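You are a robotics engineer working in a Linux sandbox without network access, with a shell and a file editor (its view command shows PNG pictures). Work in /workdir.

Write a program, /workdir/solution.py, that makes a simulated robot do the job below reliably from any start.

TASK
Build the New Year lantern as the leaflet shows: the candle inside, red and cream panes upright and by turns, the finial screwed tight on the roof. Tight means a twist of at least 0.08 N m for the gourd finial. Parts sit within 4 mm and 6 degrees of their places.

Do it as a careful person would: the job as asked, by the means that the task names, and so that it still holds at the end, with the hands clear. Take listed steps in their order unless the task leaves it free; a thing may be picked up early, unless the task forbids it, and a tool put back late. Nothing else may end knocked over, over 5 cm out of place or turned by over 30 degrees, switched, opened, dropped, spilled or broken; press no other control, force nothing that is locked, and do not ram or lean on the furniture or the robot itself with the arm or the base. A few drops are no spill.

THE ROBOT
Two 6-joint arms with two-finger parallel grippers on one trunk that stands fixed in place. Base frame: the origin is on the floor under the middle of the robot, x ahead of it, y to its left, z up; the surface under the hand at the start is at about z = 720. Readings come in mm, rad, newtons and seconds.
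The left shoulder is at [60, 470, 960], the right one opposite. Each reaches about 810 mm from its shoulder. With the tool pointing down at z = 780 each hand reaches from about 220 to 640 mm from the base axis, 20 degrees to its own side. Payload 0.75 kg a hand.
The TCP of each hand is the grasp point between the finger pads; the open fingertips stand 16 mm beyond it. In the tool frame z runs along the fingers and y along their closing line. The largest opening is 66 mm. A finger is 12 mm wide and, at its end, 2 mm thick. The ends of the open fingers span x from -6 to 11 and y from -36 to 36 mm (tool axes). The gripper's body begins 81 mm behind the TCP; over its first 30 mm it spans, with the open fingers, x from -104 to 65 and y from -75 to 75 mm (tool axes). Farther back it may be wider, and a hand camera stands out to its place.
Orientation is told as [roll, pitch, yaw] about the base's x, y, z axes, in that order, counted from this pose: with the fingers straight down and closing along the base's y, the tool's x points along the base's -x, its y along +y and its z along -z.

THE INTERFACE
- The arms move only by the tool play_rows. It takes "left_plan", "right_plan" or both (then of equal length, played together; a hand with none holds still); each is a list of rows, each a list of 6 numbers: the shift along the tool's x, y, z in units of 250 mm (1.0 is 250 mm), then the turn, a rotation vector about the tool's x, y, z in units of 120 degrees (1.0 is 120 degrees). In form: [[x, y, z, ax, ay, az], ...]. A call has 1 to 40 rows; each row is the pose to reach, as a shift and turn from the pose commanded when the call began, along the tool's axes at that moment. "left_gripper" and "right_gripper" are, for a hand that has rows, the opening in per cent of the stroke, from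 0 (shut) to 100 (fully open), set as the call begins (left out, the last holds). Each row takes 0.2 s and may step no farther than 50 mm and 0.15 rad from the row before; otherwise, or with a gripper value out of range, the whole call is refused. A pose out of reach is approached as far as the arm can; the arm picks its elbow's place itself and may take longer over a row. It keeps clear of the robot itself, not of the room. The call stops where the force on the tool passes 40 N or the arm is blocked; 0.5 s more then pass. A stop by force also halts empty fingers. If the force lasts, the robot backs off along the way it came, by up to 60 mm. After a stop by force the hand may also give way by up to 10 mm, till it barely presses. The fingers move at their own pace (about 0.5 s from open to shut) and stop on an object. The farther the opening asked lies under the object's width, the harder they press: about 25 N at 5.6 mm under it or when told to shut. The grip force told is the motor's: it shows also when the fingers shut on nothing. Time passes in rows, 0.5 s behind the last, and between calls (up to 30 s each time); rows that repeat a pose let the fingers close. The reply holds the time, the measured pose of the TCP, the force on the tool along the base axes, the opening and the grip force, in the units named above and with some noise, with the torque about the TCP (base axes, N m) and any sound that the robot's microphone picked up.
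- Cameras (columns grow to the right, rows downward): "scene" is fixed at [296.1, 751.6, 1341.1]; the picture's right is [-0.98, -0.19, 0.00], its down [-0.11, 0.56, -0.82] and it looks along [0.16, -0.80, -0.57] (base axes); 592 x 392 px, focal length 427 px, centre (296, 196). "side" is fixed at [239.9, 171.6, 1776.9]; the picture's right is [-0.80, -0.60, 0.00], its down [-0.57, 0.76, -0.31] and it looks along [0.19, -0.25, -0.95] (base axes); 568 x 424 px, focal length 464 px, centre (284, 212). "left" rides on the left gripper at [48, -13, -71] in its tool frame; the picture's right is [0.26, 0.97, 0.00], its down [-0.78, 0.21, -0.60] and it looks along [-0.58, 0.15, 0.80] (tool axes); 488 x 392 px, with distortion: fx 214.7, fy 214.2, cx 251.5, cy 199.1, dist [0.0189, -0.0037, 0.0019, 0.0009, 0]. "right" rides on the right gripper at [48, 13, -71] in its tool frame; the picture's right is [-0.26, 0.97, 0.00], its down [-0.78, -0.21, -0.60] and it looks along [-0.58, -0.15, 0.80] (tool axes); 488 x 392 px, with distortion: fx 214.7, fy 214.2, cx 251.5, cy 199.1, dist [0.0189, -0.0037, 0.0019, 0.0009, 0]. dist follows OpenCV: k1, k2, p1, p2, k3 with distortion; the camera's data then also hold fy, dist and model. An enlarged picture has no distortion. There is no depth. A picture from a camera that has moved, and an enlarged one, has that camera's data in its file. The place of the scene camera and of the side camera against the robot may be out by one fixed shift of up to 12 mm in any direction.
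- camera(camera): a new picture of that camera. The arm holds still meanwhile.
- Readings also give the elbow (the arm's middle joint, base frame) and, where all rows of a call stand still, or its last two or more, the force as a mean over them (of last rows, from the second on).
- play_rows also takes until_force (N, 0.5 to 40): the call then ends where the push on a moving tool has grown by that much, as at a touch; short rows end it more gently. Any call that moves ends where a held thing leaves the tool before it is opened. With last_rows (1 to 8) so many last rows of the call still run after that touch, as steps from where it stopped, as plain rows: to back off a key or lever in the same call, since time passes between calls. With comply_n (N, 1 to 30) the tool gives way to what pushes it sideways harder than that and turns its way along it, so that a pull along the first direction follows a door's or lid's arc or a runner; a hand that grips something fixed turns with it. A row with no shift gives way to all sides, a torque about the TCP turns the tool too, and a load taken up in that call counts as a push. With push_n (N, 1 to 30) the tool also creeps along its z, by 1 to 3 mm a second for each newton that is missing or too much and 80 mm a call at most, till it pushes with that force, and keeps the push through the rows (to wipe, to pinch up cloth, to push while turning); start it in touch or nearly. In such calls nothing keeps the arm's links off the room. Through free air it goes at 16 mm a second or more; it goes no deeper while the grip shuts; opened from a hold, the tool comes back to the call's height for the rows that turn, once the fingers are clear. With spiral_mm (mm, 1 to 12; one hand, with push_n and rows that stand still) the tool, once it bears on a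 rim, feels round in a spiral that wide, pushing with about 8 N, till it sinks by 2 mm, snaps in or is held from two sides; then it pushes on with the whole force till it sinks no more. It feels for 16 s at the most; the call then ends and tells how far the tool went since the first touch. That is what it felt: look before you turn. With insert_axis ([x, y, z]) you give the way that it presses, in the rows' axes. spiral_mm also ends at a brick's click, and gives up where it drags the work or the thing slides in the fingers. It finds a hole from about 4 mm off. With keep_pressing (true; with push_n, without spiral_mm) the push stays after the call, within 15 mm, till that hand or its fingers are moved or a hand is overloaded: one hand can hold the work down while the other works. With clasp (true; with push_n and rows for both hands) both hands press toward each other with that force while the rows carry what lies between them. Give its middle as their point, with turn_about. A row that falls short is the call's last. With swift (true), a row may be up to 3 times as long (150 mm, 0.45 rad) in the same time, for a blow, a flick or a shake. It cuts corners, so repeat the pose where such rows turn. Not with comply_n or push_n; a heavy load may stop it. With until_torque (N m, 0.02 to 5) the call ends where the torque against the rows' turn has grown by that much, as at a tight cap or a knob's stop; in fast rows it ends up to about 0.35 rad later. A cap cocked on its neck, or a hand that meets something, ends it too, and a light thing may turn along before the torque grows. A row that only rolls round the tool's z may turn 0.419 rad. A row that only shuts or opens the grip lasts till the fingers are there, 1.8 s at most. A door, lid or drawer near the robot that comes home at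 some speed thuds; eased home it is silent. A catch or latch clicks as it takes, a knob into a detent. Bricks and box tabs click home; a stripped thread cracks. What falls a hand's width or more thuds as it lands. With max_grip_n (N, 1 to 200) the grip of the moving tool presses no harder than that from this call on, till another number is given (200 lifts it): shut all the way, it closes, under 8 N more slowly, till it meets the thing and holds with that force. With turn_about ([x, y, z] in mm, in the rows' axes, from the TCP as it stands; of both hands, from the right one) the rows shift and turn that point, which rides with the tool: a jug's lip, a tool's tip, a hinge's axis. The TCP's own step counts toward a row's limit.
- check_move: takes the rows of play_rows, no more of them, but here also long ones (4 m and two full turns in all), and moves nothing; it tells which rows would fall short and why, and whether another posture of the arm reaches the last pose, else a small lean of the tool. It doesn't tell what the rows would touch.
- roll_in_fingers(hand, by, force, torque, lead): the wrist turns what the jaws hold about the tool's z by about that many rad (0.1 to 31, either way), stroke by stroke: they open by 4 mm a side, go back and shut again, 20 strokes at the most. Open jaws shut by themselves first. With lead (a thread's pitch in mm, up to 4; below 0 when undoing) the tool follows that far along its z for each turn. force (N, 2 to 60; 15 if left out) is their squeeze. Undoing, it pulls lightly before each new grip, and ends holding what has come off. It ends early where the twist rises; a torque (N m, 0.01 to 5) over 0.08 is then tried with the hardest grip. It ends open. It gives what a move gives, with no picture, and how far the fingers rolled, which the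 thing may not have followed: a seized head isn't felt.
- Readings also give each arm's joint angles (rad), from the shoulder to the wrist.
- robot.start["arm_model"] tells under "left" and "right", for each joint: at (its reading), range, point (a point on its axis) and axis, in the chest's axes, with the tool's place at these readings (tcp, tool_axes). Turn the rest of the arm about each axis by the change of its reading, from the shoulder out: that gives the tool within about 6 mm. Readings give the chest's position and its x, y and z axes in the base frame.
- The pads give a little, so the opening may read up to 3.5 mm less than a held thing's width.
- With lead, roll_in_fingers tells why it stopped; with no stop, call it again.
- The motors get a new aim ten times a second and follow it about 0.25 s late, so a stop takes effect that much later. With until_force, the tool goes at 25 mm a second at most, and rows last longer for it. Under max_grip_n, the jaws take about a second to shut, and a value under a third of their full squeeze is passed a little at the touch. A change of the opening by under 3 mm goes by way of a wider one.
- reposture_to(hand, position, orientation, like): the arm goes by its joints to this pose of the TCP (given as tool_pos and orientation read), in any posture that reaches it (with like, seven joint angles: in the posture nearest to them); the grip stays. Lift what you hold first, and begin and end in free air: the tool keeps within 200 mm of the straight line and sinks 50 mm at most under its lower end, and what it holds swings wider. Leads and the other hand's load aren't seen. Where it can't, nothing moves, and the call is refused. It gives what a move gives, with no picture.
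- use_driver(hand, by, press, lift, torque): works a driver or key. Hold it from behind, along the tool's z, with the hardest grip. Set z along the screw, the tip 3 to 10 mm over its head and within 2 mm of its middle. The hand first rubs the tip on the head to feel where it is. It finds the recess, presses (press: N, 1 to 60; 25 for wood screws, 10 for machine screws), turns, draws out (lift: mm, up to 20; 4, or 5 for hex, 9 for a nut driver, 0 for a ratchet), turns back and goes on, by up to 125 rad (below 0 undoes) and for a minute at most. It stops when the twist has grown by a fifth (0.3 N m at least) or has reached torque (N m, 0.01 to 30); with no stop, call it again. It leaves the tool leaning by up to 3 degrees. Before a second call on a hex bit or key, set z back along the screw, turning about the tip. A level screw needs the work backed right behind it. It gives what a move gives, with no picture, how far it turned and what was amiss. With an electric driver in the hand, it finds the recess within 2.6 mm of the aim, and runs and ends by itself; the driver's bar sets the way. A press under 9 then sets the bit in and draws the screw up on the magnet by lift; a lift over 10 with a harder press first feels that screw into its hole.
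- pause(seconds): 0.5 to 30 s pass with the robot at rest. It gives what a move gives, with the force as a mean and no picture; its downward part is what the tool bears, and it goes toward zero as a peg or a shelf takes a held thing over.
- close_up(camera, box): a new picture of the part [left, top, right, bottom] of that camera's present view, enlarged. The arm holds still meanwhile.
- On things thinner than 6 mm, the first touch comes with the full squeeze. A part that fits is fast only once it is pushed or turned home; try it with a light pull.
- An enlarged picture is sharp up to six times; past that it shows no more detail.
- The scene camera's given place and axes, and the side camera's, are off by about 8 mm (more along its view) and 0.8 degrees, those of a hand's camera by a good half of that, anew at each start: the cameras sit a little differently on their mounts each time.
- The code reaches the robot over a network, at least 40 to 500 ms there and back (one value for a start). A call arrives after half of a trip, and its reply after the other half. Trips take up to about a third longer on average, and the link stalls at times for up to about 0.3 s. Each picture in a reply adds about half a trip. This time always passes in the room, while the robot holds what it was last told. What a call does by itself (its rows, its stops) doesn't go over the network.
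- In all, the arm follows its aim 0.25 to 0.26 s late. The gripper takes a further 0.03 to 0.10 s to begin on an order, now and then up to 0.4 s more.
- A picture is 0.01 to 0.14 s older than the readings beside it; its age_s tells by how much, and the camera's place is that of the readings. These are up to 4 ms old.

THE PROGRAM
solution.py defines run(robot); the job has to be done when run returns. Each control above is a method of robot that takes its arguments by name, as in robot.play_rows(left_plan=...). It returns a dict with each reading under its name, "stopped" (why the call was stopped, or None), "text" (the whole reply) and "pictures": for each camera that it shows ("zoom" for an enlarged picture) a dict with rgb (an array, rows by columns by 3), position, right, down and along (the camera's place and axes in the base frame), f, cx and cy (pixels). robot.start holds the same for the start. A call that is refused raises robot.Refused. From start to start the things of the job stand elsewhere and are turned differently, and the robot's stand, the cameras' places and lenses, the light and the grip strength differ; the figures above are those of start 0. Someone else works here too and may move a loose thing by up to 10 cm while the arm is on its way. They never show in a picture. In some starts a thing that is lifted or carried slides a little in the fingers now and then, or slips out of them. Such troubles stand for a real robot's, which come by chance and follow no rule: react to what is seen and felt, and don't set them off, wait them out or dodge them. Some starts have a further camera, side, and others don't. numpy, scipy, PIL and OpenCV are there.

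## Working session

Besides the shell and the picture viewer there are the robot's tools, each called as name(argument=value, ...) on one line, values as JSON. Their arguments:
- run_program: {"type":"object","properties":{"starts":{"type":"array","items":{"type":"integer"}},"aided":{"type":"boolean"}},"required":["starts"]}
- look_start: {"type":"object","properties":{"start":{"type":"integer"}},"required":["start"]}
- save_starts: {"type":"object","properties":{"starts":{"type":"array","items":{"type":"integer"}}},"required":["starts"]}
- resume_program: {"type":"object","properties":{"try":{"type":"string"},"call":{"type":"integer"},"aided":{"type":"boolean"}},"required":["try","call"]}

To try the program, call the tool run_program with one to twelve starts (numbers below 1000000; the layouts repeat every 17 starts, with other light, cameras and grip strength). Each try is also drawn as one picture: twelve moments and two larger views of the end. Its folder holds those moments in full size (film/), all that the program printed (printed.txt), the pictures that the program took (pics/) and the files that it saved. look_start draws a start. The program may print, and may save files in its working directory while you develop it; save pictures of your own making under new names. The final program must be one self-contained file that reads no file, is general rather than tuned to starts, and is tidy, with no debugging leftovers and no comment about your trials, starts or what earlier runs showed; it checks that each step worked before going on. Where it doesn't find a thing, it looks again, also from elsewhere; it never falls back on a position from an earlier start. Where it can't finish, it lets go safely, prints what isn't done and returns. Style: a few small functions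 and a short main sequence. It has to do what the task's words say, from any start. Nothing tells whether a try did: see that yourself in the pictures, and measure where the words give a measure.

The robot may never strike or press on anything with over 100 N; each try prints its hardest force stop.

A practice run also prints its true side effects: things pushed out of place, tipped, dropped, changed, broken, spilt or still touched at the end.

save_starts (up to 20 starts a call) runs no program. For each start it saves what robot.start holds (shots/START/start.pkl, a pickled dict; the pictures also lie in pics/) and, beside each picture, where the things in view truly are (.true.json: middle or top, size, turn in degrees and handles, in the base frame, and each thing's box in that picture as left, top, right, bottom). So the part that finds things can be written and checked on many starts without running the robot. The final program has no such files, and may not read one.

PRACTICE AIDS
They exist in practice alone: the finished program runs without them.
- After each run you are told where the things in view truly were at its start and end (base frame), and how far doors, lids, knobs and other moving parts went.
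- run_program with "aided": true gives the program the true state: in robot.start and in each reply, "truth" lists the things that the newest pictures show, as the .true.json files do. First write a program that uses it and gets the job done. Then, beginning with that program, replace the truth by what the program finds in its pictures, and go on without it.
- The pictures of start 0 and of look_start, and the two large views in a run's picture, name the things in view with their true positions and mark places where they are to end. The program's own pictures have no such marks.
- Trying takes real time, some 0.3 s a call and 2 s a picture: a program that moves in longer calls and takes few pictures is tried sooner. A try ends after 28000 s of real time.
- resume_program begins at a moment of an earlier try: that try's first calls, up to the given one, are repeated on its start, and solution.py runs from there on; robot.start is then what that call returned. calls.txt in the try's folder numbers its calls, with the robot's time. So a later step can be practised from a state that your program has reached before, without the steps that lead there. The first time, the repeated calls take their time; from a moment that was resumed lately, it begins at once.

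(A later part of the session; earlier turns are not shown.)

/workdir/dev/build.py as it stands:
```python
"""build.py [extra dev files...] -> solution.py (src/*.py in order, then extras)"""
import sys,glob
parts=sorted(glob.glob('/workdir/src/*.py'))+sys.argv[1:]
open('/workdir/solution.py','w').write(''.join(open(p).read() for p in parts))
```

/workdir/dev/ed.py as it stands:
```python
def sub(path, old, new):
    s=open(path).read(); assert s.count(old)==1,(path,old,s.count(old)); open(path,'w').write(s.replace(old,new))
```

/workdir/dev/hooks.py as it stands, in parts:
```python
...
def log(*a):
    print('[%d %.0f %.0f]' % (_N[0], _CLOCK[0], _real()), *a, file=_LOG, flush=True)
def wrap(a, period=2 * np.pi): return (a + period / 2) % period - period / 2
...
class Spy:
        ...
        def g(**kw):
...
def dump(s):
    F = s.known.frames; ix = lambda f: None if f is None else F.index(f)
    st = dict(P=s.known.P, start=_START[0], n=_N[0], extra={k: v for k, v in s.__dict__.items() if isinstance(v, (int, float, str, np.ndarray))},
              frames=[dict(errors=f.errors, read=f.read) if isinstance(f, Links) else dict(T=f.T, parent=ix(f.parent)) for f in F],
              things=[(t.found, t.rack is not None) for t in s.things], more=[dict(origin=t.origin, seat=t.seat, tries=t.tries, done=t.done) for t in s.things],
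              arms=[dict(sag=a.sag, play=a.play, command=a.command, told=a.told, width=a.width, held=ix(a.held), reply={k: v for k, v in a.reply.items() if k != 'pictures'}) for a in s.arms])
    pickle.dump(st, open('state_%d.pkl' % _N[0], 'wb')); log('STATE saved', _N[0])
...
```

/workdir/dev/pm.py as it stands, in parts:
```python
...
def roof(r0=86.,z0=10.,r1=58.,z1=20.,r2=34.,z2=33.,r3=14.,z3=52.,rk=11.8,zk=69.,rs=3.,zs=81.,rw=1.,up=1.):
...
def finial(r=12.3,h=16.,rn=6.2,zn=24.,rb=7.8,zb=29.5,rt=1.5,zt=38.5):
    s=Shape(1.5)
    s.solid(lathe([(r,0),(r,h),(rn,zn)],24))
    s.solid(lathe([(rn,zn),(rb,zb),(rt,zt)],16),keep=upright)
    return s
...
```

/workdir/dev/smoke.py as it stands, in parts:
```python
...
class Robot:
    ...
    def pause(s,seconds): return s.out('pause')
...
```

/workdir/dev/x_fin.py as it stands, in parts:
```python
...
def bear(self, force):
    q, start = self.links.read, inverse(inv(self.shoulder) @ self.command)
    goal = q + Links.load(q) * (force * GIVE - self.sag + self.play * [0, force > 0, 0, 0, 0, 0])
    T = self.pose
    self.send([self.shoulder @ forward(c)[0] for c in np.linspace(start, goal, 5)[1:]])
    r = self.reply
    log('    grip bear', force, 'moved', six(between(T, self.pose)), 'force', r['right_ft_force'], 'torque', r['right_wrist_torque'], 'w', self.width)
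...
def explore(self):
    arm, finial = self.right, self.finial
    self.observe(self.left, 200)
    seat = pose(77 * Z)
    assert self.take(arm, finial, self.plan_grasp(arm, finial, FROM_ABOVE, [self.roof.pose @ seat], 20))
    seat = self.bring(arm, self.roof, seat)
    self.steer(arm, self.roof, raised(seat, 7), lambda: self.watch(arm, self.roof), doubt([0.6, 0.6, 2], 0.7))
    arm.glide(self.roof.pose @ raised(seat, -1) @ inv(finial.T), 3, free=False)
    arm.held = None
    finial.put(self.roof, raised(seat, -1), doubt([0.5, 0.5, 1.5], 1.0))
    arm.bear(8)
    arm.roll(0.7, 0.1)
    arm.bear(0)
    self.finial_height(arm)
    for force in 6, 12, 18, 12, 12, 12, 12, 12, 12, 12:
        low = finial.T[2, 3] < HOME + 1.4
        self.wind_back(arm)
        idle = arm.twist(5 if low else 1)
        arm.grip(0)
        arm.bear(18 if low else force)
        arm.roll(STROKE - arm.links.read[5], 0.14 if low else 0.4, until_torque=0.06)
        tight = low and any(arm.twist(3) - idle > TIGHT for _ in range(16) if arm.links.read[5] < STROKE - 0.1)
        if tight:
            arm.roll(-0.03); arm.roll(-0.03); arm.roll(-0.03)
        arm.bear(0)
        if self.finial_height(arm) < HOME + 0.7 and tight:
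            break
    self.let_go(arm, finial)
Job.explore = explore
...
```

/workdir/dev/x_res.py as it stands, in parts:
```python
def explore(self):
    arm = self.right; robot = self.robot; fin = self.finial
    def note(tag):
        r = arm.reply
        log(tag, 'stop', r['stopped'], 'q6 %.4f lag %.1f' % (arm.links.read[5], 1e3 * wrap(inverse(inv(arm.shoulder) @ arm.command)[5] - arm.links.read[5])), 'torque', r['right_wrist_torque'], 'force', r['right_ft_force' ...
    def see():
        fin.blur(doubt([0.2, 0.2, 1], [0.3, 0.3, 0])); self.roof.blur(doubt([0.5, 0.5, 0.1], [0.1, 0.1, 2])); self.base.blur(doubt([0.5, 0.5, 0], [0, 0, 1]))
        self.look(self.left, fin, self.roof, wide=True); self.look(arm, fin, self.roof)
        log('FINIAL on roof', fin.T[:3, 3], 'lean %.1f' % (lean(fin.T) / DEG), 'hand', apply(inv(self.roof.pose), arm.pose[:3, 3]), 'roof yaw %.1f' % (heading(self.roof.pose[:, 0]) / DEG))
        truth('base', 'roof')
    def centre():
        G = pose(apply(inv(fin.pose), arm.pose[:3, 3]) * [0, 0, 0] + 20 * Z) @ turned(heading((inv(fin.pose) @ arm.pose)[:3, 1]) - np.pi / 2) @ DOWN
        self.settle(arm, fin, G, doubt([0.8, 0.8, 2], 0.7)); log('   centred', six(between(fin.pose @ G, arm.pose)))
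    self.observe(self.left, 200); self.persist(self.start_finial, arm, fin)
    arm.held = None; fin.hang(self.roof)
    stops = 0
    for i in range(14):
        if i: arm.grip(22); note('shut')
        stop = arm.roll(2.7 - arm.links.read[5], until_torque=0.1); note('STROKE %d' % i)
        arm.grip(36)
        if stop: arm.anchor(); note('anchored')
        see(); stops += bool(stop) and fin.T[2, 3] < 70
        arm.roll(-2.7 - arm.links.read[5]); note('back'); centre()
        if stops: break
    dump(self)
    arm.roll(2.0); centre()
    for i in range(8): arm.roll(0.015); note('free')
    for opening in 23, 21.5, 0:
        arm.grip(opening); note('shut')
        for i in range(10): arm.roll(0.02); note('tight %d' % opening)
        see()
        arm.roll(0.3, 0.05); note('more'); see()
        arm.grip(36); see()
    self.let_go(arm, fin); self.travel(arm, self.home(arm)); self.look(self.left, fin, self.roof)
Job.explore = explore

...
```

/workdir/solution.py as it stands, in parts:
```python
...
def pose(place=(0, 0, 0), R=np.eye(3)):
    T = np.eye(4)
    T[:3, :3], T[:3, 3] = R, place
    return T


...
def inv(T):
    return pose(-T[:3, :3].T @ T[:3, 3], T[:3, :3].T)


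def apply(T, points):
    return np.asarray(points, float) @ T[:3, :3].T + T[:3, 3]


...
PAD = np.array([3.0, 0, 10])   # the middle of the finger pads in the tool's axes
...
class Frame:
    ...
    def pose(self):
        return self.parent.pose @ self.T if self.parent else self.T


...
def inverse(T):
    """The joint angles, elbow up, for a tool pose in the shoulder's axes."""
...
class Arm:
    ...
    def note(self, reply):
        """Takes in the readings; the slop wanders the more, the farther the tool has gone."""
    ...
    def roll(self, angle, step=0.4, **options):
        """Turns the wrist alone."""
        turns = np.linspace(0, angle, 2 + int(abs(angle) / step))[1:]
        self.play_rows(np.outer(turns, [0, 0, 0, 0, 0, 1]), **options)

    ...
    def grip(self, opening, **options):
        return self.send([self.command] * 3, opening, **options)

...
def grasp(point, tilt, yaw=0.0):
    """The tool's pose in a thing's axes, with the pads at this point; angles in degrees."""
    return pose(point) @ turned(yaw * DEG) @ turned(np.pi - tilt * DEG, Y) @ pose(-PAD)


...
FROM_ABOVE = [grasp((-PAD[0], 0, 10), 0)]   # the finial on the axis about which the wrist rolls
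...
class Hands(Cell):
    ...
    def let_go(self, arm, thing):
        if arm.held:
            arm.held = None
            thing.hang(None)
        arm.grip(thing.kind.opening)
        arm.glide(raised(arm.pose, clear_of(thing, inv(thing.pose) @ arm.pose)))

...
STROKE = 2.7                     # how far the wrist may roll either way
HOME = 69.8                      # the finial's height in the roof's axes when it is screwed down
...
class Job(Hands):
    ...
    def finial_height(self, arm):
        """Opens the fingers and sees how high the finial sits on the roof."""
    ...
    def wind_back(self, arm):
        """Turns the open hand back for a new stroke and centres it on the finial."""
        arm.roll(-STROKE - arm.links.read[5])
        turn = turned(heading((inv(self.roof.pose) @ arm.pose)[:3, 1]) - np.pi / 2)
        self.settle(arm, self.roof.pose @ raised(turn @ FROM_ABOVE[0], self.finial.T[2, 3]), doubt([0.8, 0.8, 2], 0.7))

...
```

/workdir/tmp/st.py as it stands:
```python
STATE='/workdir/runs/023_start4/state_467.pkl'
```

```bash
cd /workdir; python3 dev/fintrack.py 024_start4 | cut -c1-190; grep -E 'bear|FINIAL' runs/024_start4/log.txt | cut -c1-170
```

```text
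472 b [295, -70, 739, -119] t0 | c [0, 0] y0 t0 r [0, -1] y0 t0 | posts 000000 panes [0, 0, 0, 0, 0, 0] ::  steer r finial16 True before [ 2.3 -1.2 4.2] [ 0.1 0.4 -0.1] after [ 2.3 -
490 b [295, -70, 739, -119] t0 | c [1, 0] y0 t0 r [1, 0] y0 t0 | posts 000000 panes [0, 0, 0, 0, 0, 0] ::  grip bear 8 moved [ 0.2 -0.2 0.2] [ 0.1 -0.1 -0. ] force [1.2, 3.3, 15.3] 
491 b [295, -70, 739, -119] t0 | c [1, -1] y-1 t0 r [1, -1] y-1 t0 | posts 011100 panes [0, 0, 0, 0, 0, 0] ::  roll 0.70 q6 -0.038 -> 0.655 lag 7.5 w 22.3 grip 32.7
492 b [295, -70, 739, -119] t0 | c [1, 0] y-1 t0 r [2, -1] y-1 t0 | posts 000000 panes [0, 0, 0, 0, 0, 0] ::  grip bear 0 moved [-0.4 0.8 0.2] [-0.2 -0.1 0.2] force [7.4, 12.3, 6.8] w 
493 b [295, -70, 739, -119] t0 | c [1, 0] y0 t0 r [1, -1] y-1 t0 | posts 000000 panes [0, 0, 0, 0, 0, 0] ::  grip r 36 width 36.2 force 0.0 moved [-0.1 -0.3 0.1] [ 0.1 -0.1 -0. ]
495  :: FINIAL on roof [-0.36 0.09 75.82] lean 0.3 hand [-1.31 0.25 93.77] roof [ 0
499 b [295, -70, 739, -119] t0 | c [1, 0] y-1 t0 r [1, 0] y-1 t0 | posts 000001 panes [0, 0, 0, 0, 0, 0] ::  grip r 0 width 23.5 force 33.2 moved [ 0.3 0.5 -0. ] [-0.1 0. 0.4]
500 b [295, -70, 739, -119] t0 | c [1, 0] y-1 t0 r [1, 0] y-1 t0 | posts 000000 panes [0, 0, 0, 0, 0, 0] ::  grip bear 6 moved [-0. -0.1 0.2] [0. 0. 0.1] force [1.7, 1.6, 12.4] w 23.5
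502 b [295, -70, 739, -119] t0 | c [0, -1] y-1 t0 r [1, 0] y-1 t0 | posts 010000 panes [0, 0, 0, 0, 0, 0] ::  grip bear 0 moved [-0.3 -0.4 -0.3] [ 0.1 -0. 0.2] force [-5.3, -7.1, 0.0] 
503 b [295, -70, 739, -119] t0 | c [1, 0] y-1 t0 r [1, 0] y-1 t0 | posts 000000 panes [0, 0, 0, 0, 0, 0] ::  grip r 36 width 36.0 force 0.1 moved [ 1. 0.7 -0. ] [-0.2 0.3 -0. ]
505  :: FINIAL on roof [ 0.02 0.1 75.01] lean 0.2 hand [ 0.85 0.11 95.14] roof [ 0.
508 b [295, -70, 739, -119] t0 | c [1, 1] y-1 t0 r [1, 1] y-1 t0 | posts 000011 panes [0, 0, 0, 0, 0, 0] ::  grip r 0 width 22.9 force 32.9 moved [ 0.6 -0.4 -0.1] [0.1 0.2 0.4]
509 b [295, -70, 739, -119] t0 | c [1, 0] y-1 t0 r [1, 0] y-1 t0 | posts 000000 panes [0, 0, 0, 0, 0, 0] ::  grip bear 12 moved [-0.3 0.1 0.8] [ 0. -0.1 -0. ] force [-1.5, 0.9, 13.4] 
510 b [295, -70, 739, -119] t0 | c [0, 0] y-1 t0 r [1, 0] y-1 t0 | posts 000000 panes [0, 0, 0, 0, 0, 0] ::  roll 5.36 q6 -2.663 -> 2.691 lag 9.2 w 22.2 grip 33.1
511 b [295, -70, 739, -119] t0 | c [1, 0] y-1 t0 r [1, 0] y0 t0 | posts 000000 panes [0, 0, 0, 0, 0, 0] ::  grip bear 0 moved [ 0.2 0.1 -0.2] [-0. -0. 0.] force [1.8, 5.1, 0.0] w 22.
514  :: FINIAL on roof [ 0.13 0.05 74.21] lean 0.3 hand [-0.43 -0.55 93.52] roof [ 
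517 b [295, -70, 739, -119] t0 | c [1, 1] y-2 t0 r [1, 1] y-3 t0 | posts 000120 panes [0, 0, 0, 0, 0, 0] ::  grip r 0 width 22.6 force 33.5 moved [ 0.6 -0.8 0.1] [0.2 0.2 0. ]
518 b [295, -70, 739, -119] t0 | c [0, 1] y-1 t0 r [0, 0] y-3 t0 | posts 000010 panes [0, 0, 0, 0, 0, 0] ::  grip bear 18 moved [-0.7 0. 0.7] [-0.1 -0.1 -0.1] force [0.3, 1.8, 19.8] w
519 b [295, -70, 739, -119] t0 | c [0, 0] y-1 t0 r [0, 0] y-3 t0 | posts 000000 panes [0, 0, 0, 0, 0, 0] ::  roll 5.36 q6 -2.658 -> 2.690 lag 9.4 w 22.2 grip 32.6
520 b [295, -70, 739, -119] t0 | c [0, 0] y-1 t0 r [0, 0] y-3 t0 | posts 000010 panes [0, 0, 0, 0, 0, 0] ::  grip bear 0 moved [ 0.5 0.2 -0.3] [-0.1 0.1 0.1] force [7.1, 10.8, 6.3] w 
521 b [295, -70, 739, -119] t0 | c [0, 0] y-1 t0 r [0, 0] y-2 t0 | posts 000000 panes [0, 0, 0, 0, 0, 0] ::  grip r 36 width 36.2 force 0.0 moved [-0.1 0.6 -0. ] [-0.1 -0. -0.1]
523  :: FINIAL on roof [ 0.14 -0.1 73.29] lean 0.3 hand [ 0.13 -0.87 91.6 ] roof [ 
526 b [295, -70, 739, -119] t0 | c [0, -1] y-2 t0 r [0, -1] y-3 t0 | posts 111100 panes [0, 0, 0, 0, 0, 0] ::  grip r 0 width 22.4 force 32.8 moved [-0.1 -0.2 -0.1] [-0.1 0.1 0.5]
527 b [295, -70, 739, -119] t0 | c [0, -1] y-1 t0 r [0, -1] y-3 t0 | posts 100100 panes [0, 0, 0, 0, 0, 0] ::  grip bear 12 moved [0.3 0.2 0.4] [-0. 0.1 -0.1] force [-1.5, -2.0, 13.4] w
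528 b [295, -70, 739, -119] t0 | c [-1, -1] y-1 t0 r [-1, -1] y-3 t0 | posts 111110 panes [0, 0, 0, 0, 0, 0] ::  roll 5.36 q6 -2.658 -> 2.692 lag 9.4 w 22.3 grip 33.3
530 b [295, -70, 739, -119] t0 | c [0, 0] y-1 t0 r [0, 0] y-2 t0 | posts 000000 panes [0, 0, 0, 0, 0, 0] ::  grip r 36 width 36.2 force 0.2 moved [0.2 0.1 0.7] [-0.1 0.1 -0. ]
532  :: FINIAL on roof [ 0.15 -0.07 72.5 ] lean 0.2 hand [-1.1 0.34 89.63] roof [ 0
537 b [295, -70, 739, -119] t0 | c [0, 0] y-2 t0 r [0, 0] y-4 t0 | posts 111100 panes [0, 0, 0, 0, 0, 0] ::  grip r 0 width 23.2 force 33.2 moved [-1. -0.3 -0.3] [ 0. -0.2 0. ]
538 b [295, -70, 739, -119] t0 | c [-1, -1] y-2 t0 r [-1, -1] y-3 t0 | posts 111100 panes [0, 0, 0, 0, 0, 0] ::  grip bear 12 moved [0.1 0.4 1.6] [ 0. -0. -0.] force [0.8, 2.2, 15.4] w 22
539 b [295, -70, 739, -119] t0 | c [-1, -1] y-2 t0 r [-1, -1] y-3 t0 | posts 111111 panes [0, 0, 0, 0, 0, 0] ::  roll 5.36 q6 -2.656 -> 2.696 lag 5.5 w 22.3 grip 33.2
540 b [295, -70, 739, -119] t0 | c [-1, -1] y-2 t0 r [-1, -1] y-3 t0 | posts 111100 panes [0, 0, 0, 0, 0, 0] ::  grip bear 0 moved [ 0.1 0.2 -0.2] [-0.1 0.1 0.1] force [0.1, 1.6, -0.5] w 
541 b [295, -70, 739, -119] t0 | c [0, 0] y-1 t0 r [0, 0] y-3 t0 | posts 000000 panes [0, 0, 0, 0, 0, 0] ::  grip r 36 width 36.2 force 0.1 moved [-0.6 0.4 -0.1] [-0.1 -0.1 0. ]
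543  :: FINIAL on roof [ 0.14 0.1 71.72] lean 0.2 hand [-0.98 0.12 90.36] roof [ 0.
547 b [295, -70, 739, -119] t0 | c [0, 0] y-1 t0 r [0, 0] y-3 t0 | posts 110000 panes [0, 0, 0, 0, 0, 0] ::  grip r 0 width 23.5 force 33.0 moved [-0. 0.1 -0.1] [-0.1 0. 0. ]
548 b [295, -70, 739, -119] t0 | c [-1, -1] y-1 t0 r [-1, -1] y-2 t0 | posts 110111 panes [0, 0, 0, 0, 0, 0] ::  grip bear 12 moved [-0.3 0.5 2. ] [-0.2 -0. -0. ] force [1.0, 1.8, 14.6] w
549 b [295, -70, 739, -119] t0 | c [-1, -2] y-1 t0 r [-1, -2] y-3 t0 | posts 111111 panes [0, 0, 0, 0, 0, 0] ::  roll 5.36 q6 -2.656 -> 2.690 lag 9.4 w 22.2 grip 33.7
550 b [295, -70, 739, -119] t0 | c [-1, -2] y-1 t0 r [-1, -2] y-2 t0 | posts 111101 panes [0, 0, 0, 0, 0, 0] ::  grip bear 0 moved [ 0.3 -0.2 -0.2] [ 0.1 0.1 -0.1] force [0.2, 1.4, -0.3] 
551 b [295, -70, 739, -119] t0 | c [0, 0] y-1 t0 r [0, 0] y-2 t0 | posts 000000 panes [0, 0, 0, 0, 0, 0] ::  grip r 36 width 36.2 force 0.0 moved [-0.3 0.3 -0.1] [-0.2 -0.1 -0.1]
553  :: FINIAL on roof [ 0.17 0.21 70.9 ] lean 0.2 hand [-1.33 0.2 89.31] roof [ 0.
561 b [295, -70, 739, -119] t0 | c [-1, -2] y-1 t0 r [-1, -2] y-3 t0 | posts 111111 panes [0, 0, 0, 0, 0, 0] ::  grip bear 18 moved [-1.3 1. 1.8] [-0.3 -0.2 -0.1] force [2.6, 3.4, 19.4] w
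563 b [295, -70, 739, -119] t0 | c [-1, -2] y1 t0 r [-1, -2] y0 t0 | posts 100122 panes [0, 0, 0, 0, 0, 0] ::  roll 5.20 q6 -2.501 -> -1.859 lag 2.0 w 22.2 grip 32.7
564 b [295, -70, 739, -119] t0 | c [-2, -2] y-1 t0 r [-2, -2] y-2 t0 | posts 112111 panes [0, 0, 0, 0, 0, 0] ::  roll 0.04 q6 -1.859 -> -1.821 lag 4.8 w 22.2 grip 33.1
565 b [295, -70, 739, -119] t0 | c [-2, -2] y-3 t0 r [-2, -2] y-5 t0 | posts 233201 panes [0, 0, 0, 0, 0, 0] ::  roll 0.04 q6 -1.821 -> -1.783 lag 6.1 w 22.2 grip 32.5
566 b [295, -70, 739, -119] t0 | c [-2, -2] y-5 t0 r [-2, -2] y-6 t0 | posts 333311 panes [0, 0, 1, 0, 0, 0] ::  roll 0.04 q6 -1.783 -> -1.738 lag 1.7 w 22.2 grip 33.2
567 b [295, -70, 739, -119] t0 | c [-2, -2] y-5 t0 r [-2, -2] y-7 t0 | posts 344311 panes [1, -1, 1, 0, 0, 0] ::  roll 0.04 q6 -1.738 -> -1.701 lag 4.7 w 22.2 grip 33.1
568 b [295, -70, 739, -119] t0 | c [-2, -2] y-6 t0 r [-2, -2] y-7 t0 | posts 344312 panes [1, -1, 1, 0, 0, 0] ::  roll 0.04 q6 -1.701 -> -1.664 lag 7.5 w 22.1 grip 33.0
570 b [295, -70, 739, -119] t0 | c [-2, -2] y-6 t0 r [-2, -2] y-7 t0 | posts 344312 panes [1, 1, 1, 0, 0, 0] ::  roll 0.04 q6 -1.628 -> -1.589 lag 12.1 w 22.2 grip 33.4
571 b [295, -70, 739, -119] t0 | c [-2, -2] y-6 t0 r [-2, -2] y-8 t0 | posts 344322 panes [1, 2, 1, 0, 0, 0] ::  roll 0.04 q6 -1.589 -> -1.547 lag 10.5 w 22.2 grip 33.1
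572 b [295, -70, 739, -119] t0 | c [-2, -2] y-7 t0 r [-2, -2] y-8 t0 | posts 455422 panes [2, 2, 2, 0, 0, 0] ::  roll 0.04 q6 -1.547 -> -1.511 lag 14.9 w 22.2 grip 33.3
573 b [295, -70, 739, -119] t0 | c [-1, -3] y-7 t0 r [-1, -2] y-8 t0 | posts 355422 panes [2, 2, 2, 0, 0, 0] ::  roll 0.04 q6 -1.511 -> -1.467 lag 10.9 w 22.2 grip 32.9
574 b [295, -70, 739, -119] t0 | c [-2, -3] y-7 t0 r [-2, -2] y-8 t0 | posts 355422 panes [2, 2, 2, 0, 0, 0] ::  roll 0.04 q6 -1.467 -> -1.430 lag 13.2 w 22.2 grip 32.8
575 b [295, -70, 739, -119] t0 | c [-2, -3] y-6 t0 r [-2, -2] y-8 t0 | posts 355422 panes [1, 2, 2, 0, 0, 0] ::  roll 0.04 q6 -1.430 -> -1.389 lag 12.8 w 22.2 grip 32.9
576 b [295, -70, 739, -119] t0 | c [-2, -3] y-7 t0 r [-2, -2] y-8 t0 | posts 355422 panes [2, 2, 1, 0, 0, 0] ::  roll 0.04 q6 -1.389 -> -1.352 lag 15.4 w 22.2 grip 33.7
577 b [295, -70, 739, -119] t0 | c [-1, -3] y-6 t0 r [-2, -3] y-8 t0 | posts 345422 panes [1, 2, 2, 0, 0, 0] ::  roll 0.04 q6 -1.352 -> -1.309 lag 12.1 w 22.2 grip 32.7
578 b [295, -70, 739, -119] t0 | c [-2, -3] y-6 t0 r [-2, -3] y-8 t0 | posts 355422 panes [1, 2, 2, 0, 0, 0] ::  roll 0.04 q6 -1.309 -> -1.275 lag 17.9 w 22.2 grip 33.0
579 b [295, -70, 739, -119] t0 | c [-2, -3] y-6 t0 r [-2, -3] y-8 t0 | posts 455411 panes [2, 2, -2, 0, 0, 0] ::  roll 0.04 q6 -1.275 -> -1.229 lag 12.7 w 22.2 grip 33.0
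580 b [295, -70, 739, -119] t0 | c [-2, -3] y-7 t0 r [-2, -3] y-8 t0 | posts 455411 panes [2, 2, -2, 0, 0, 0] ::  roll 0.04 q6 -1.229 -> -1.186 lag 9.8 w 22.2 grip 33.0
581 b [295, -70, 739, -119] t0 | c [-2, -3] y-7 t0 r [-3, -3] y-8 t0 | posts 455412 panes [-4, 2, -2, 0, 0, 0] ::  roll 0.04 q6 -1.186 -> -1.147 lag 10.8 w 22.2 grip 33.3
582 b [295, -70, 739, -119] t0 | c [-3, -3] y-7 t0 r [-3, -3] y-8 t0 | posts 455412 panes [-4, -2, -2, 0, 0, 0] ::  roll 0.04 q6 -1.147 -> -1.108 lag 11.2 w 22.2 grip 32.9
583 b [295, -70, 739, -119] t0 | c [-3, -3] y-6 t0 r [-3, -3] y-8 t0 | posts 455412 panes [-4, -2, 1, 0, 0, 0] ::  roll 0.04 q6 -1.108 -> -1.070 lag 13.3 w 22.2 grip 33.3
584 b [295, -70, 739, -119] t0 | c [-2, -3] y-7 t0 r [-2, -3] y-8 t0 | posts 455412 panes [-4, -2, -2, 0, 0, 0] ::  roll 0.04 q6 -1.070 -> -1.028 lag 11.7 w 22.2 grip 33.0
585 b [295, -70, 739, -119] t0 | c [-3, -3] y-7 t0 r [-3, -3] y-8 t0 | posts 455412 panes [-4, -2, -2, 0, 0, 0] ::  roll 0.04 q6 -1.028 -> -0.993 lag 16.7 w 22.2 grip 33.4
588 b [295, -70, 739, -119] t0 | c [-2, -3] y-7 t0 r [-2, -2] y-9 t0 | posts 455422 panes [-4, 2, 2, 0, 0, 0] ::  roll 0.04 q6 -0.911 -> -0.868 lag 11.7 w 22.2 grip 32.8
589 b [295, -70, 739, -120] t0 | c [-3, -3] y-6 t0 r [-3, -3] y-7 t0 | posts 455412 panes [-4, -2, -2, 0, 0, 0] ::  roll 0.04 q6 -0.868 -> -0.830 lag 13.0 w 22.2 grip 33.0
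590 b [295, -70, 739, -120] t0 | c [-3, -3] y-6 t0 r [-3, -3] y-7 t0 | posts 455412 panes [-4, -2, -1, 0, 0, 0] ::  roll 0.04 q6 -0.830 -> -0.789 lag 12.2 w 22.2 grip 33.4
592 b [295, -70, 739, -120] t0 | c [-3, -3] y-6 t0 r [-3, -3] y-7 t0 | posts 455412 panes [-4, -2, -2, 0, 0, 0] ::  roll 0.04 q6 -0.751 -> -0.712 lag 15.5 w 22.2 grip 32.7
593 b [295, -70, 739, -120] t0 | c [-2, -3] y-6 t0 r [-2, -3] y-7 t0 | posts 455412 panes [-4, 2, -2, 0, 0, 0] ::  roll 0.04 q6 -0.712 -> -0.668 lag 11.3 w 22.2 grip 33.1
594 b [295, -70, 739, -120] t0 | c [-3, -4] y-5 t0 r [-3, -4] y-7 t0 | posts 455412 panes [-4, 3, -2, 0, 0, 0] ::  roll 0.04 q6 -0.668 -> -0.630 lag 13.5 w 22.2 grip 33.0
595 b [295, -70, 739, -120] t0 | c [-3, -4] y-5 t0 r [-3, -4] y-7 t0 | posts 465412 panes [-4, 3, -2, 0, 0, 0] ::  roll 0.04 q6 -0.630 -> -0.595 lag 18.5 w 22.2 grip 32.9
596 b [295, -70, 739, -120] t0 | c [-3, -4] y-6 t0 r [-3, -4] y-7 t0 | posts 466412 panes [-4, 3, -2, 0, 0, 0] ::  roll 0.04 q6 -0.595 -> -0.553 lag 16.1 w 22.2 grip 33.5
598 b [295, -70, 739, -120] t0 | c [-3, -4] y-6 t0 r [-3, -4] y-8 t0 | posts 466412 panes [-4, 3, -2, 0, 0, 0] ::  roll 0.04 q6 -0.513 -> -0.469 lag 12.8 w 22.2 grip 33.3
599 b [295, -70, 739, -120] t0 | c [-3, -3] y-5 t0 r [-3, -3] y-7 t0 | posts 455312 panes [-4, -2, -1, 0, 0, 0] ::  roll 0.04 q6 -0.469 -> -0.432 lag 15.0 w 22.1 grip 32.7
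600 b [295, -70, 739, -120] t0 | c [-3, -3] y-5 t0 r [-3, -3] y-7 t0 | posts 455312 panes [-4, -2, 1, 0, 0, 0] ::  roll 0.04 q6 -0.432 -> -0.390 lag 13.2 w 22.1 grip 33.3
601 b [295, -70, 739, -120] t0 | c [-4, -4] y-5 t0 r [-4, -4] y-6 t0 | posts 455312 panes [-4, -3, -2, 0, 0, 0] ::  roll 0.04 q6 -0.390 -> -0.350 lag 13.1 w 22.1 grip 32.0
603 b [295, -70, 739, -120] t0 | c [-4, -4] y-5 t0 r [-4, -4] y-7 t0 | posts 465312 panes [-4, -3, -2, 0, 0, 0] ::  roll 0.04 q6 -0.313 -> -0.266 lag 9.7 w 22.1 grip 33.3
604 b [295, -70, 739, -120] t0 | c [-4, -4] y-5 t0 r [-3, -3] y-7 t0 | posts 465312 panes [-4, -3, -1, 0, 0, 0] ::  roll 0.04 q6 -0.266 -> -0.234 lag 17.2 w 22.1 grip 32.9
605 b [295, -70, 739, -120] t0 | c [-3, -3] y-6 t0 r [-3, -3] y-8 t0 | posts 465412 panes [-4, 3, -1, 0, 0, 0] ::  roll 0.04 q6 -0.234 -> -0.188 lag 11.7 w 22.2 grip 33.1
606 b [295, -70, 739, -120] t0 | c [-3, -3] y-6 t0 r [-3, -3] y-8 t0 | posts 565412 panes [-4, 3, -1, 0, 0, 0] ::  roll 0.04 q6 -0.188 -> -0.154 lag 17.0 w 22.2 grip 32.9
607 b [295, -70, 739, -120] t0 | c [-4, -3] y-6 t0 r [-3, -3] y-7 t0 | posts 465312 panes [-4, -3, -1, 0, 0, 0] ::  roll 0.04 q6 -0.154 -> -0.107 lag 10.6 w 22.2 grip 33.0
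608 b [295, -70, 739, -120] t0 | c [-4, -3] y-5 t0 r [-4, -3] y-7 t0 | posts 455312 panes [-4, -2, -1, 0, 0, 0] ::  roll 0.04 q6 -0.107 -> -0.074 lag 17.4 w 22.1 grip 33.0
610 b [295, -70, 739, -120] t0 | c [-4, -3] y-5 t0 r [-4, -3] y-7 t0 | posts 455302 panes [-4, -2, -1, 0, 0, 0] ::  roll 0.04 q6 -0.030 -> 0.013 lag 10.0 w 22.1 grip 32.9
611 b [295, -70, 739, -120] t0 | c [-3, -3] y-6 t0 r [-3, -3] y-7 t0 | posts 455312 panes [-4, -2, -1, 0, 0, 0] ::  roll 0.04 q6 0.013 -> 0.052 lag 11.6 w 22.1 grip 32.8
612 b [295, -70, 739, -120] t0 | c [-3, -3] y-5 t0 r [-3, -3] y-7 t0 | posts 455312 panes [-4, -2, -1, 0, 0, 0] ::  grip bear 0 moved [ 0.3 -0.2 0. ] [-0.1 0.1 -0.1] force [-4.8, -5.3, 0.0] 
613 b [295, -70, 739, -120] t0 | c [0, 0] y1 t0 r [-1, 0] y0 t0 | posts 000000 panes [-4, 0, 1, 0, 0, 0] ::  grip r 36 width 36.1 force 0.0 moved [ 0.1 -0.2 -0.3] [ 0.2 -0. -0.1]
615  :: FINIAL on roof [ 0.15 0.18 70.3 ] lean 0.1 hand [-2.79 0.54 86.46] roof [ 0
624 b [295, -70, 739, -120] t0 | c [0, 0] y1 t0 r [-1, 0] y0 t0 | posts 000000 panes [-4, 0, 0, 0, 0, 0] ::  grip r 0 width 22.8 force 33.0 moved [-0.2 -0.1 -0.1] [ 0.1 -0. 0.2]
627 b [295, -70, 739, -120] t0 | c [0, 0] y4 t0 r [-1, 0] y4 t0 | posts 222222 panes [-4, 0, 0, 0, 0, 0] ::  roll 5.20 q6 -2.497 -> -0.922 lag 5.8 w 22.2 grip 33.0
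628 b [295, -70, 739, -120] t0 | c [0, 0] y1 t0 r [-1, 0] y1 t0 | posts 000000 panes [-4, 0, 0, 0, 0, 0] ::  roll 0.04 q6 -0.922 -> -0.883 lag 6.7 w 22.2 grip 32.7
629 b [295, -70, 739, -120] t0 | c [-1, 0] y0 t0 r [-1, 0] y-1 t0 | posts 101000 panes [-4, 0, 0, 0, 0, 0] ::  roll 0.04 q6 -0.883 -> -0.836 lag -1.0 w 22.2 grip 32.9
630 b [295, -70, 739, -120] t0 | c [-1, 0] y-2 t0 r [-1, 0] y-3 t0 | posts 212111 panes [-4, 0, 0, 0, 0, 0] ::  roll 0.04 q6 -0.836 -> -0.807 lag 10.0 w 22.2 grip 33.4
631 b [295, -70, 739, -120] t0 | c [-1, 0] y-4 t0 r [-1, 0] y-5 t0 | posts 333222 panes [-4, 0, 0, 0, 0, -1] ::  roll 0.04 q6 -0.807 -> -0.768 lag 11.0 w 22.2 grip 32.7
632 b [295, -70, 739, -120] t0 | c [-1, 0] y-6 t0 r [-1, 0] y-7 t0 | posts 444333 panes [-4, 1, 0, -1, 1, -1] ::  roll 0.04 q6 -0.768 -> -0.733 lag 16.6 w 22.2 grip 32.6
633 b [295, -70, 739, -120] t0 | c [-1, 0] y-7 t0 r [-1, 0] y-9 t0 | posts 554444 panes [-4, 2, 1, -1, 2, -2] ::  roll 0.04 q6 -0.733 -> -0.691 lag 14.6 w 22.2 grip 32.8
634 b [295, -70, 739, -120] t0 | c [-1, 0] y-8 t0 r [-1, 0] y-9 t0 | posts 555444 panes [-4, 2, 2, -1, 2, -2] ::  roll 0.04 q6 -0.691 -> -0.653 lag 16.6 w 22.2 grip 33.1
635 b [295, -70, 739, -120] t0 | c [-1, 0] y-8 t0 r [-1, 0] y-10 t0 | posts 555444 panes [-4, 2, 2, -1, 2, -2] ::  roll 0.04 q6 -0.653 -> -0.614 lag 17.7 w 22.2 grip 33.8
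636 b [295, -70, 739, -120] t0 | c [-1, 0] y-9 t0 r [-1, 0] y-10 t0 | posts 555545 panes [-4, 2, 2, -1, 2, -2] ::  roll 0.04 q6 -0.614 -> -0.580 lag 23.2 w 22.2 grip 33.4
637 b [295, -70, 739, -120] t0 | c [-1, -1] y-8 t0 r [-1, -1] y-9 t0 | posts 555444 panes [-4, 2, 2, -1, -2, -2] ::  roll -0.03 q6 -0.580 -> -0.591 lag 4.4 w 22.2 grip 33.0
638 b [295, -70, 739, -120] t0 | c [-1, -1] y-6 t0 r [-1, -1] y-8 t0 | posts 444333 panes [-4, 1, 1, -2, -1, -2] ::  roll -0.03 q6 -0.591 -> -0.619 lag 2.2 w 22.2 grip 32.9
639 b [295, -70, 739, -120] t0 | c [0, -1] y-5 t0 r [-1, -1] y-6 t0 | posts 333322 panes [-4, 1, 0, -2, 0, -2] ::  roll -0.03 q6 -0.619 -> -0.641 lag -5.2 w 22.2 grip 33.0
640 b [295, -70, 739, -120] t0 | c [-1, -1] y-5 t0 r [-1, -1] y-6 t0 | posts 344322 panes [-4, -1, 1, -2, 0, -2] ::  grip bear 0 moved [ 0.3 0.2 -0.2] [-0. 0.1 -0.1] force [-1.9, -3.5, -0.3]
641 b [295, -70, 739, -119] t0 | c [0, 0] y-1 t0 r [0, 0] y-1 t0 | posts 000000 panes [-4, 0, 0, -2, 0, -2] ::  grip r 36 width 36.2 force 0.0 moved [-0.5 -0.5 0. ] [ 0.1 -0.1 -0. ]
643 b [295, -70, 739, -119] t0 | c [0, 0] y-1 t0 r [0, 0] y-1 t0 | posts 000000 panes [-4, 0, 0, -2, 0, -3] :: FINIAL on roof [ 0.02 0.05 69.98] lean 0.1 hand [-0.91 -0.23 89.42] roof [ 
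[490 879 1353]     grip bear 8 moved [ 0.2 -0.2  0.2] [ 0.1 -0.1 -0. ] force [1.2, 3.3, 15.3] torque [0.07, -0.17, -0.01] w 22.4
[492 882 1372]     grip bear 0 moved [-0.4  0.8  0.2] [-0.2 -0.1  0.2] force [7.4, 12.3, 6.8] torque [-0.3, 0.24, 0.03] w 22.3
[495 884 1381] FINIAL on roof [-0.36  0.09 75.82] lean 0.3 hand [-1.31  0.25 93.77] roof [ 0.3 -0.1  0.5] [ -0.1   0.1 119.6] base yaw 0.3
[500 894 1400]     grip bear 6 moved [-0.  -0.1  0.2] [0.  0.  0.1] force [1.7, 1.6, 12.4] torque [-0.15, 0.16, 0.01] w 23.5
[502 900 1419]     grip bear 0 moved [-0.3 -0.4 -0.3] [ 0.1 -0.   0.2] force [-5.3, -7.1, 0.0] torque [0.21, -0.33, -0.04] w 23.0
[505 901 1425] FINIAL on roof [ 0.02  0.1  75.01] lean 0.2 hand [ 0.85  0.11 95.14] roof [ 0.3 -0.2  0.5] [ -0.    0.  119.7] base yaw 0.2
[509 911 1435]     grip bear 12 moved [-0.3  0.1  0.8] [ 0.  -0.1 -0. ] force [-1.5, 0.9, 13.4] torque [0.11, -0.31, -0.02] w 22.8
[511 918 1456]     grip bear 0 moved [ 0.2  0.1 -0.2] [-0. -0.  0.] force [1.8, 5.1, 0.0] torque [-0.17, 0.21, -0.05] w 22.2
[514 920 1462] FINIAL on roof [ 0.13  0.05 74.21] lean 0.3 hand [-0.43 -0.55 93.52] roof [ 0.4 -0.3  0.5] [ -0.  -0. 120.] base yaw 0.2
[518 929 1473]     grip bear 18 moved [-0.7  0.   0.7] [-0.1 -0.1 -0.1] force [0.3, 1.8, 19.8] torque [0.01, -0.14, 0.01] w 22.4
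[520 936 1492]     grip bear 0 moved [ 0.5  0.2 -0.3] [-0.1  0.1  0.1] force [7.1, 10.8, 6.3] torque [-0.35, 0.25, -0.02] w 22.2
[523 938 1499] FINIAL on roof [ 0.14 -0.1  73.29] lean 0.3 hand [ 0.13 -0.87 91.6 ] roof [ 0.3 -0.4  0.5] [ -0.   -0.  118.4] base yaw -0.3
[527 947 1509]     grip bear 12 moved [0.3 0.2 0.4] [-0.   0.1 -0.1] force [-1.5, -2.0, 13.4] torque [0.03, -0.06, 0.0] w 22.4
[529 955 1535]     grip bear 0 moved [ 0.1 -0.2 -0.2] [0.1 0.  0. ] force [-1.5, -0.8, -0.1] torque [0.19, -0.3, -0.06] w 22.3
[532 956 1545] FINIAL on roof [ 0.15 -0.07 72.5 ] lean 0.2 hand [-1.1   0.34 89.63] roof [ 0.2 -0.3  0.5] [  0.   -0.1 118.4] base yaw -0.3
[538 968 1570]     grip bear 12 moved [0.1 0.4 1.6] [ 0. -0. -0.] force [0.8, 2.2, 15.4] torque [-0.03, -0.16, 0.0] w 22.4
[540 975 1606]     grip bear 0 moved [ 0.1  0.2 -0.2] [-0.1  0.1  0.1] force [0.1, 1.6, -0.5] torque [0.07, -0.19, 0.0] w 22.3
[543 977 1614] FINIAL on roof [ 0.14  0.1  71.72] lean 0.2 hand [-0.98  0.12 90.36] roof [ 0.2 -0.3  0.5] [  0.   -0.  118.4] base yaw -0.5
[548 987 1628]     grip bear 12 moved [-0.3  0.5  2. ] [-0.2 -0.  -0. ] force [1.0, 1.8, 14.6] torque [0.02, 0.06, 0.03] w 22.2
[550 994 1663]     grip bear 0 moved [ 0.3 -0.2 -0.2] [ 0.1  0.1 -0.1] force [0.2, 1.4, -0.3] torque [0.07, -0.2, -0.03] w 22.2
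[553 996 1671] FINIAL on roof [ 0.17  0.21 70.9 ] lean 0.2 hand [-1.33  0.2  89.31] roof [ 0.2 -0.2  0.5] [  0.    0.  118.5] base yaw -0.3
[561 1008 1692]     grip bear 18 moved [-1.3  1.   1.8] [-0.3 -0.2 -0.1] force [2.6, 3.4, 19.4] torque [-0.19, -0.01, 0.07] w 23.8
[612 1057 1866]     grip bear 0 moved [ 0.3 -0.2  0. ] [-0.1  0.1 -0.1] force [-4.8, -5.3, 0.0] torque [0.28, -0.28, 0.05] w 22.1
[615 1058 1874] FINIAL on roof [ 0.15  0.18 70.3 ] lean 0.1 hand [-2.79  0.54 86.46] roof [ 0.1 -0.4  0.4] [  0.    0.  119.8] base yaw 0.2
[625 1073 1899]     grip bear 18 moved [-0.2  0.5  1.2] [-0.1 -0.1 -0. ] force [3.4, 5.2, 22.1] torque [-0.05, -0.09, 0.01] w 22.3
[640 1091 1973]     grip bear 0 moved [ 0.3  0.2 -0.2] [-0.   0.1 -0.1] force [-1.9, -3.5, -0.3] torque [0.28, -0.07, -0.04] w 22.2
[643 1092 1985] FINIAL on roof [ 0.02  0.05 69.98] lean 0.1 hand [-0.91 -0.23 89.42] roof [ 0.2 -0.6  0.4] [  0.   -0.  119.2] base yaw -0.1
```

```bash
cd /workdir && python3 - <<'E'
exec(open('dev/ed.py').read())
s=open('dev/x_fin.py').read()
a=s.index("    for force in 6, 12"); b=s.index("    self.let_go(arm, finial)")
s=s[:a]+'''    def note(tag):
        r = arm.reply; t = _TRUTH['last']; g = lambda k: [x for x in t if k in x['name']]; b = g('base')[0]
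        log('NOTE', tag, 'q6 %.3f lag %.1f' % (arm.links.read[5], 1e3 * wrap(inverse(inv(arm.shoulder) @ arm.command)[5] - arm.links.read[5])), 'tz', r['right_wrist_torque'][2], 'fz', r['right_ft_force'][2], 'z %.1f' % apply(inv(self.roof.pose), arm.pose[:3, 3])[2],
            'crown', (g('crown')[0]['yaw'] - b['yaw'] + 30) % 60 - 30, (np.array(g('crown')[0]['centre']) - b['centre']).astype(int).tolist(), 'panes', [int(p['tilt']) for p in g('pane')], r['stopped'])
    def still(n=4):
        for i in range(n):
            arm.note(self.robot.pause(seconds=0.5)); note('  pause')
    FROM_ABOVE[0] = grasp((-PAD[0], 0, 12.5), 0)
    for _ in range(12):
        low = finial.T[2, 3] < HOME + 1.4
        self.wind_back(arm)
        arm.grip(0)
        arm.bear(8); note('borne')
        stop = False
        while not stop and arm.links.read[5] < STROKE - 0.05:
            arm.roll(min(STROKE - arm.links.read[5], 1.9 if low else 9), 0.05 if low else 0.4, until_torque=0.05); stop = arm.reply['stopped']; note('stroke')
        arm.bear(0)
        self.finial_height(arm)
        if stop and low: break
    dump(self)
    for force, limit in (20, 0.09), (12, 0.09):
        self.wind_back(arm)
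        for i in range(6): arm.roll(0.02); note('idle')
        still()
        arm.grip(0); arm.bear(force); note('borne')
        arm.roll(0.38, 0.01, until_torque=limit); note('slow stop')
        arm.bear(0); note('eased'); self.finial_height(arm)
    self.wind_back(arm); arm.grip(0); arm.bear(20)
    for i in range(14): arm.roll(0.02); note('up')
    still()
    for i in range(34): arm.roll(-0.02); note('down')
    arm.bear(0); self.finial_height(arm)
'''+s[b:]
open('dev/x_fin.py','w').write(s)
E
python3 dev/build.py dev/hooks.py tmp/st.py dev/x_fin.py && python3 -c "import ast;ast.parse(open('solution.py').read())"
```

```text
(no output)
```

resume_program(try="023_start4", call=467, aided=true)

```text
start 4: the program ran to its end; ended at 1382 s after 409 calls; force stops 0; side effects: none; picture: runs/025_start4/film.png
truly, at the start (base frame, mm): lantern base middle [535.0, 50.0, 739.0], turned -90.0 degrees; lantern post middle [450.0, 465.0, 798.0], turned -90.0 degrees; lantern post middle [450.0, 425.0, 798.0], turned -90.0 degrees; lantern post middle [450.0, 385.0, 798.0], turned -90.0 degrees; lantern post middle [450.0, 345.0, 798.0], turned -90.0 degrees; lantern post middle [450.0, 305.0, 798.0], turned -90.0 degrees; lantern post middle [450.0, 265.0, 798.0], turned -90.0 degrees; lantern crown middle [710.0, 403.0, 739.0], turned -161.0 degrees; battery candle middle [520.0, 270.0, 761.0], turned -90.0 degrees; red lantern pane middle [442.0, -183.0, 787.0], turned -90.0 degrees; cream lantern pane middle [442.0, -347.0, 787.0], turned -90.0 degrees; red lantern pane middle [442.0, -265.0, 787.0], turned -90.0 degrees; cream lantern pane middle [495.0, -183.0, 787.0], turned -90.0 degrees; red lantern pane middle [495.0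, -347.0, 787.0], turned -90.0 degrees; cream lantern pane middle [495.0, -265.0, 787.0], turned -90.0 degrees; lantern roof middle [642.0, -327.0, 765.0], turned 16.0 degrees
truly, at the end (base frame, mm): lantern base middle [292.0, -65.0, 739.0], turned -134.0 degrees; lantern post middle [274.0, 2.0, 813.0], turned 153.0 degrees; lantern post middle [341.0, -15.0, 813.0], turned 150.0 degrees; lantern post middle [225.0, -48.0, 813.0], turned 125.0 degrees; lantern post middle [360.0, -83.0, 813.0], turned 152.0 degrees; lantern post middle [311.0, -133.0, 813.0], turned 154.0 degrees; lantern crown middle [293.0, -66.0, 877.0], turned 106.0 degrees; red lantern pane middle [355.0, -48.0, 802.0], turned -74.0 degrees; cream lantern pane middle [339.0, -111.0, 802.0], turned -134.0 degrees; red lantern pane middle [252.0, -26.0, 802.0], turned -134.0 degrees; cream lantern pane middle [310.0, -3.0, 802.0], turned 166.0 degrees; cream lantern pane middle [238.0, -80.0, 802.0], turned -74.0 degrees; lantern roof middle [293.0, -66.0, 918.0], turned 46.0 degrees; gourd finial middle [293.0, -66.0, 966.0], turned -119.0 degrees; beige pane tray middle [560.0, -265.0, 729.0], turned -90.0 degrees
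explore: the finial is not on the roof
```

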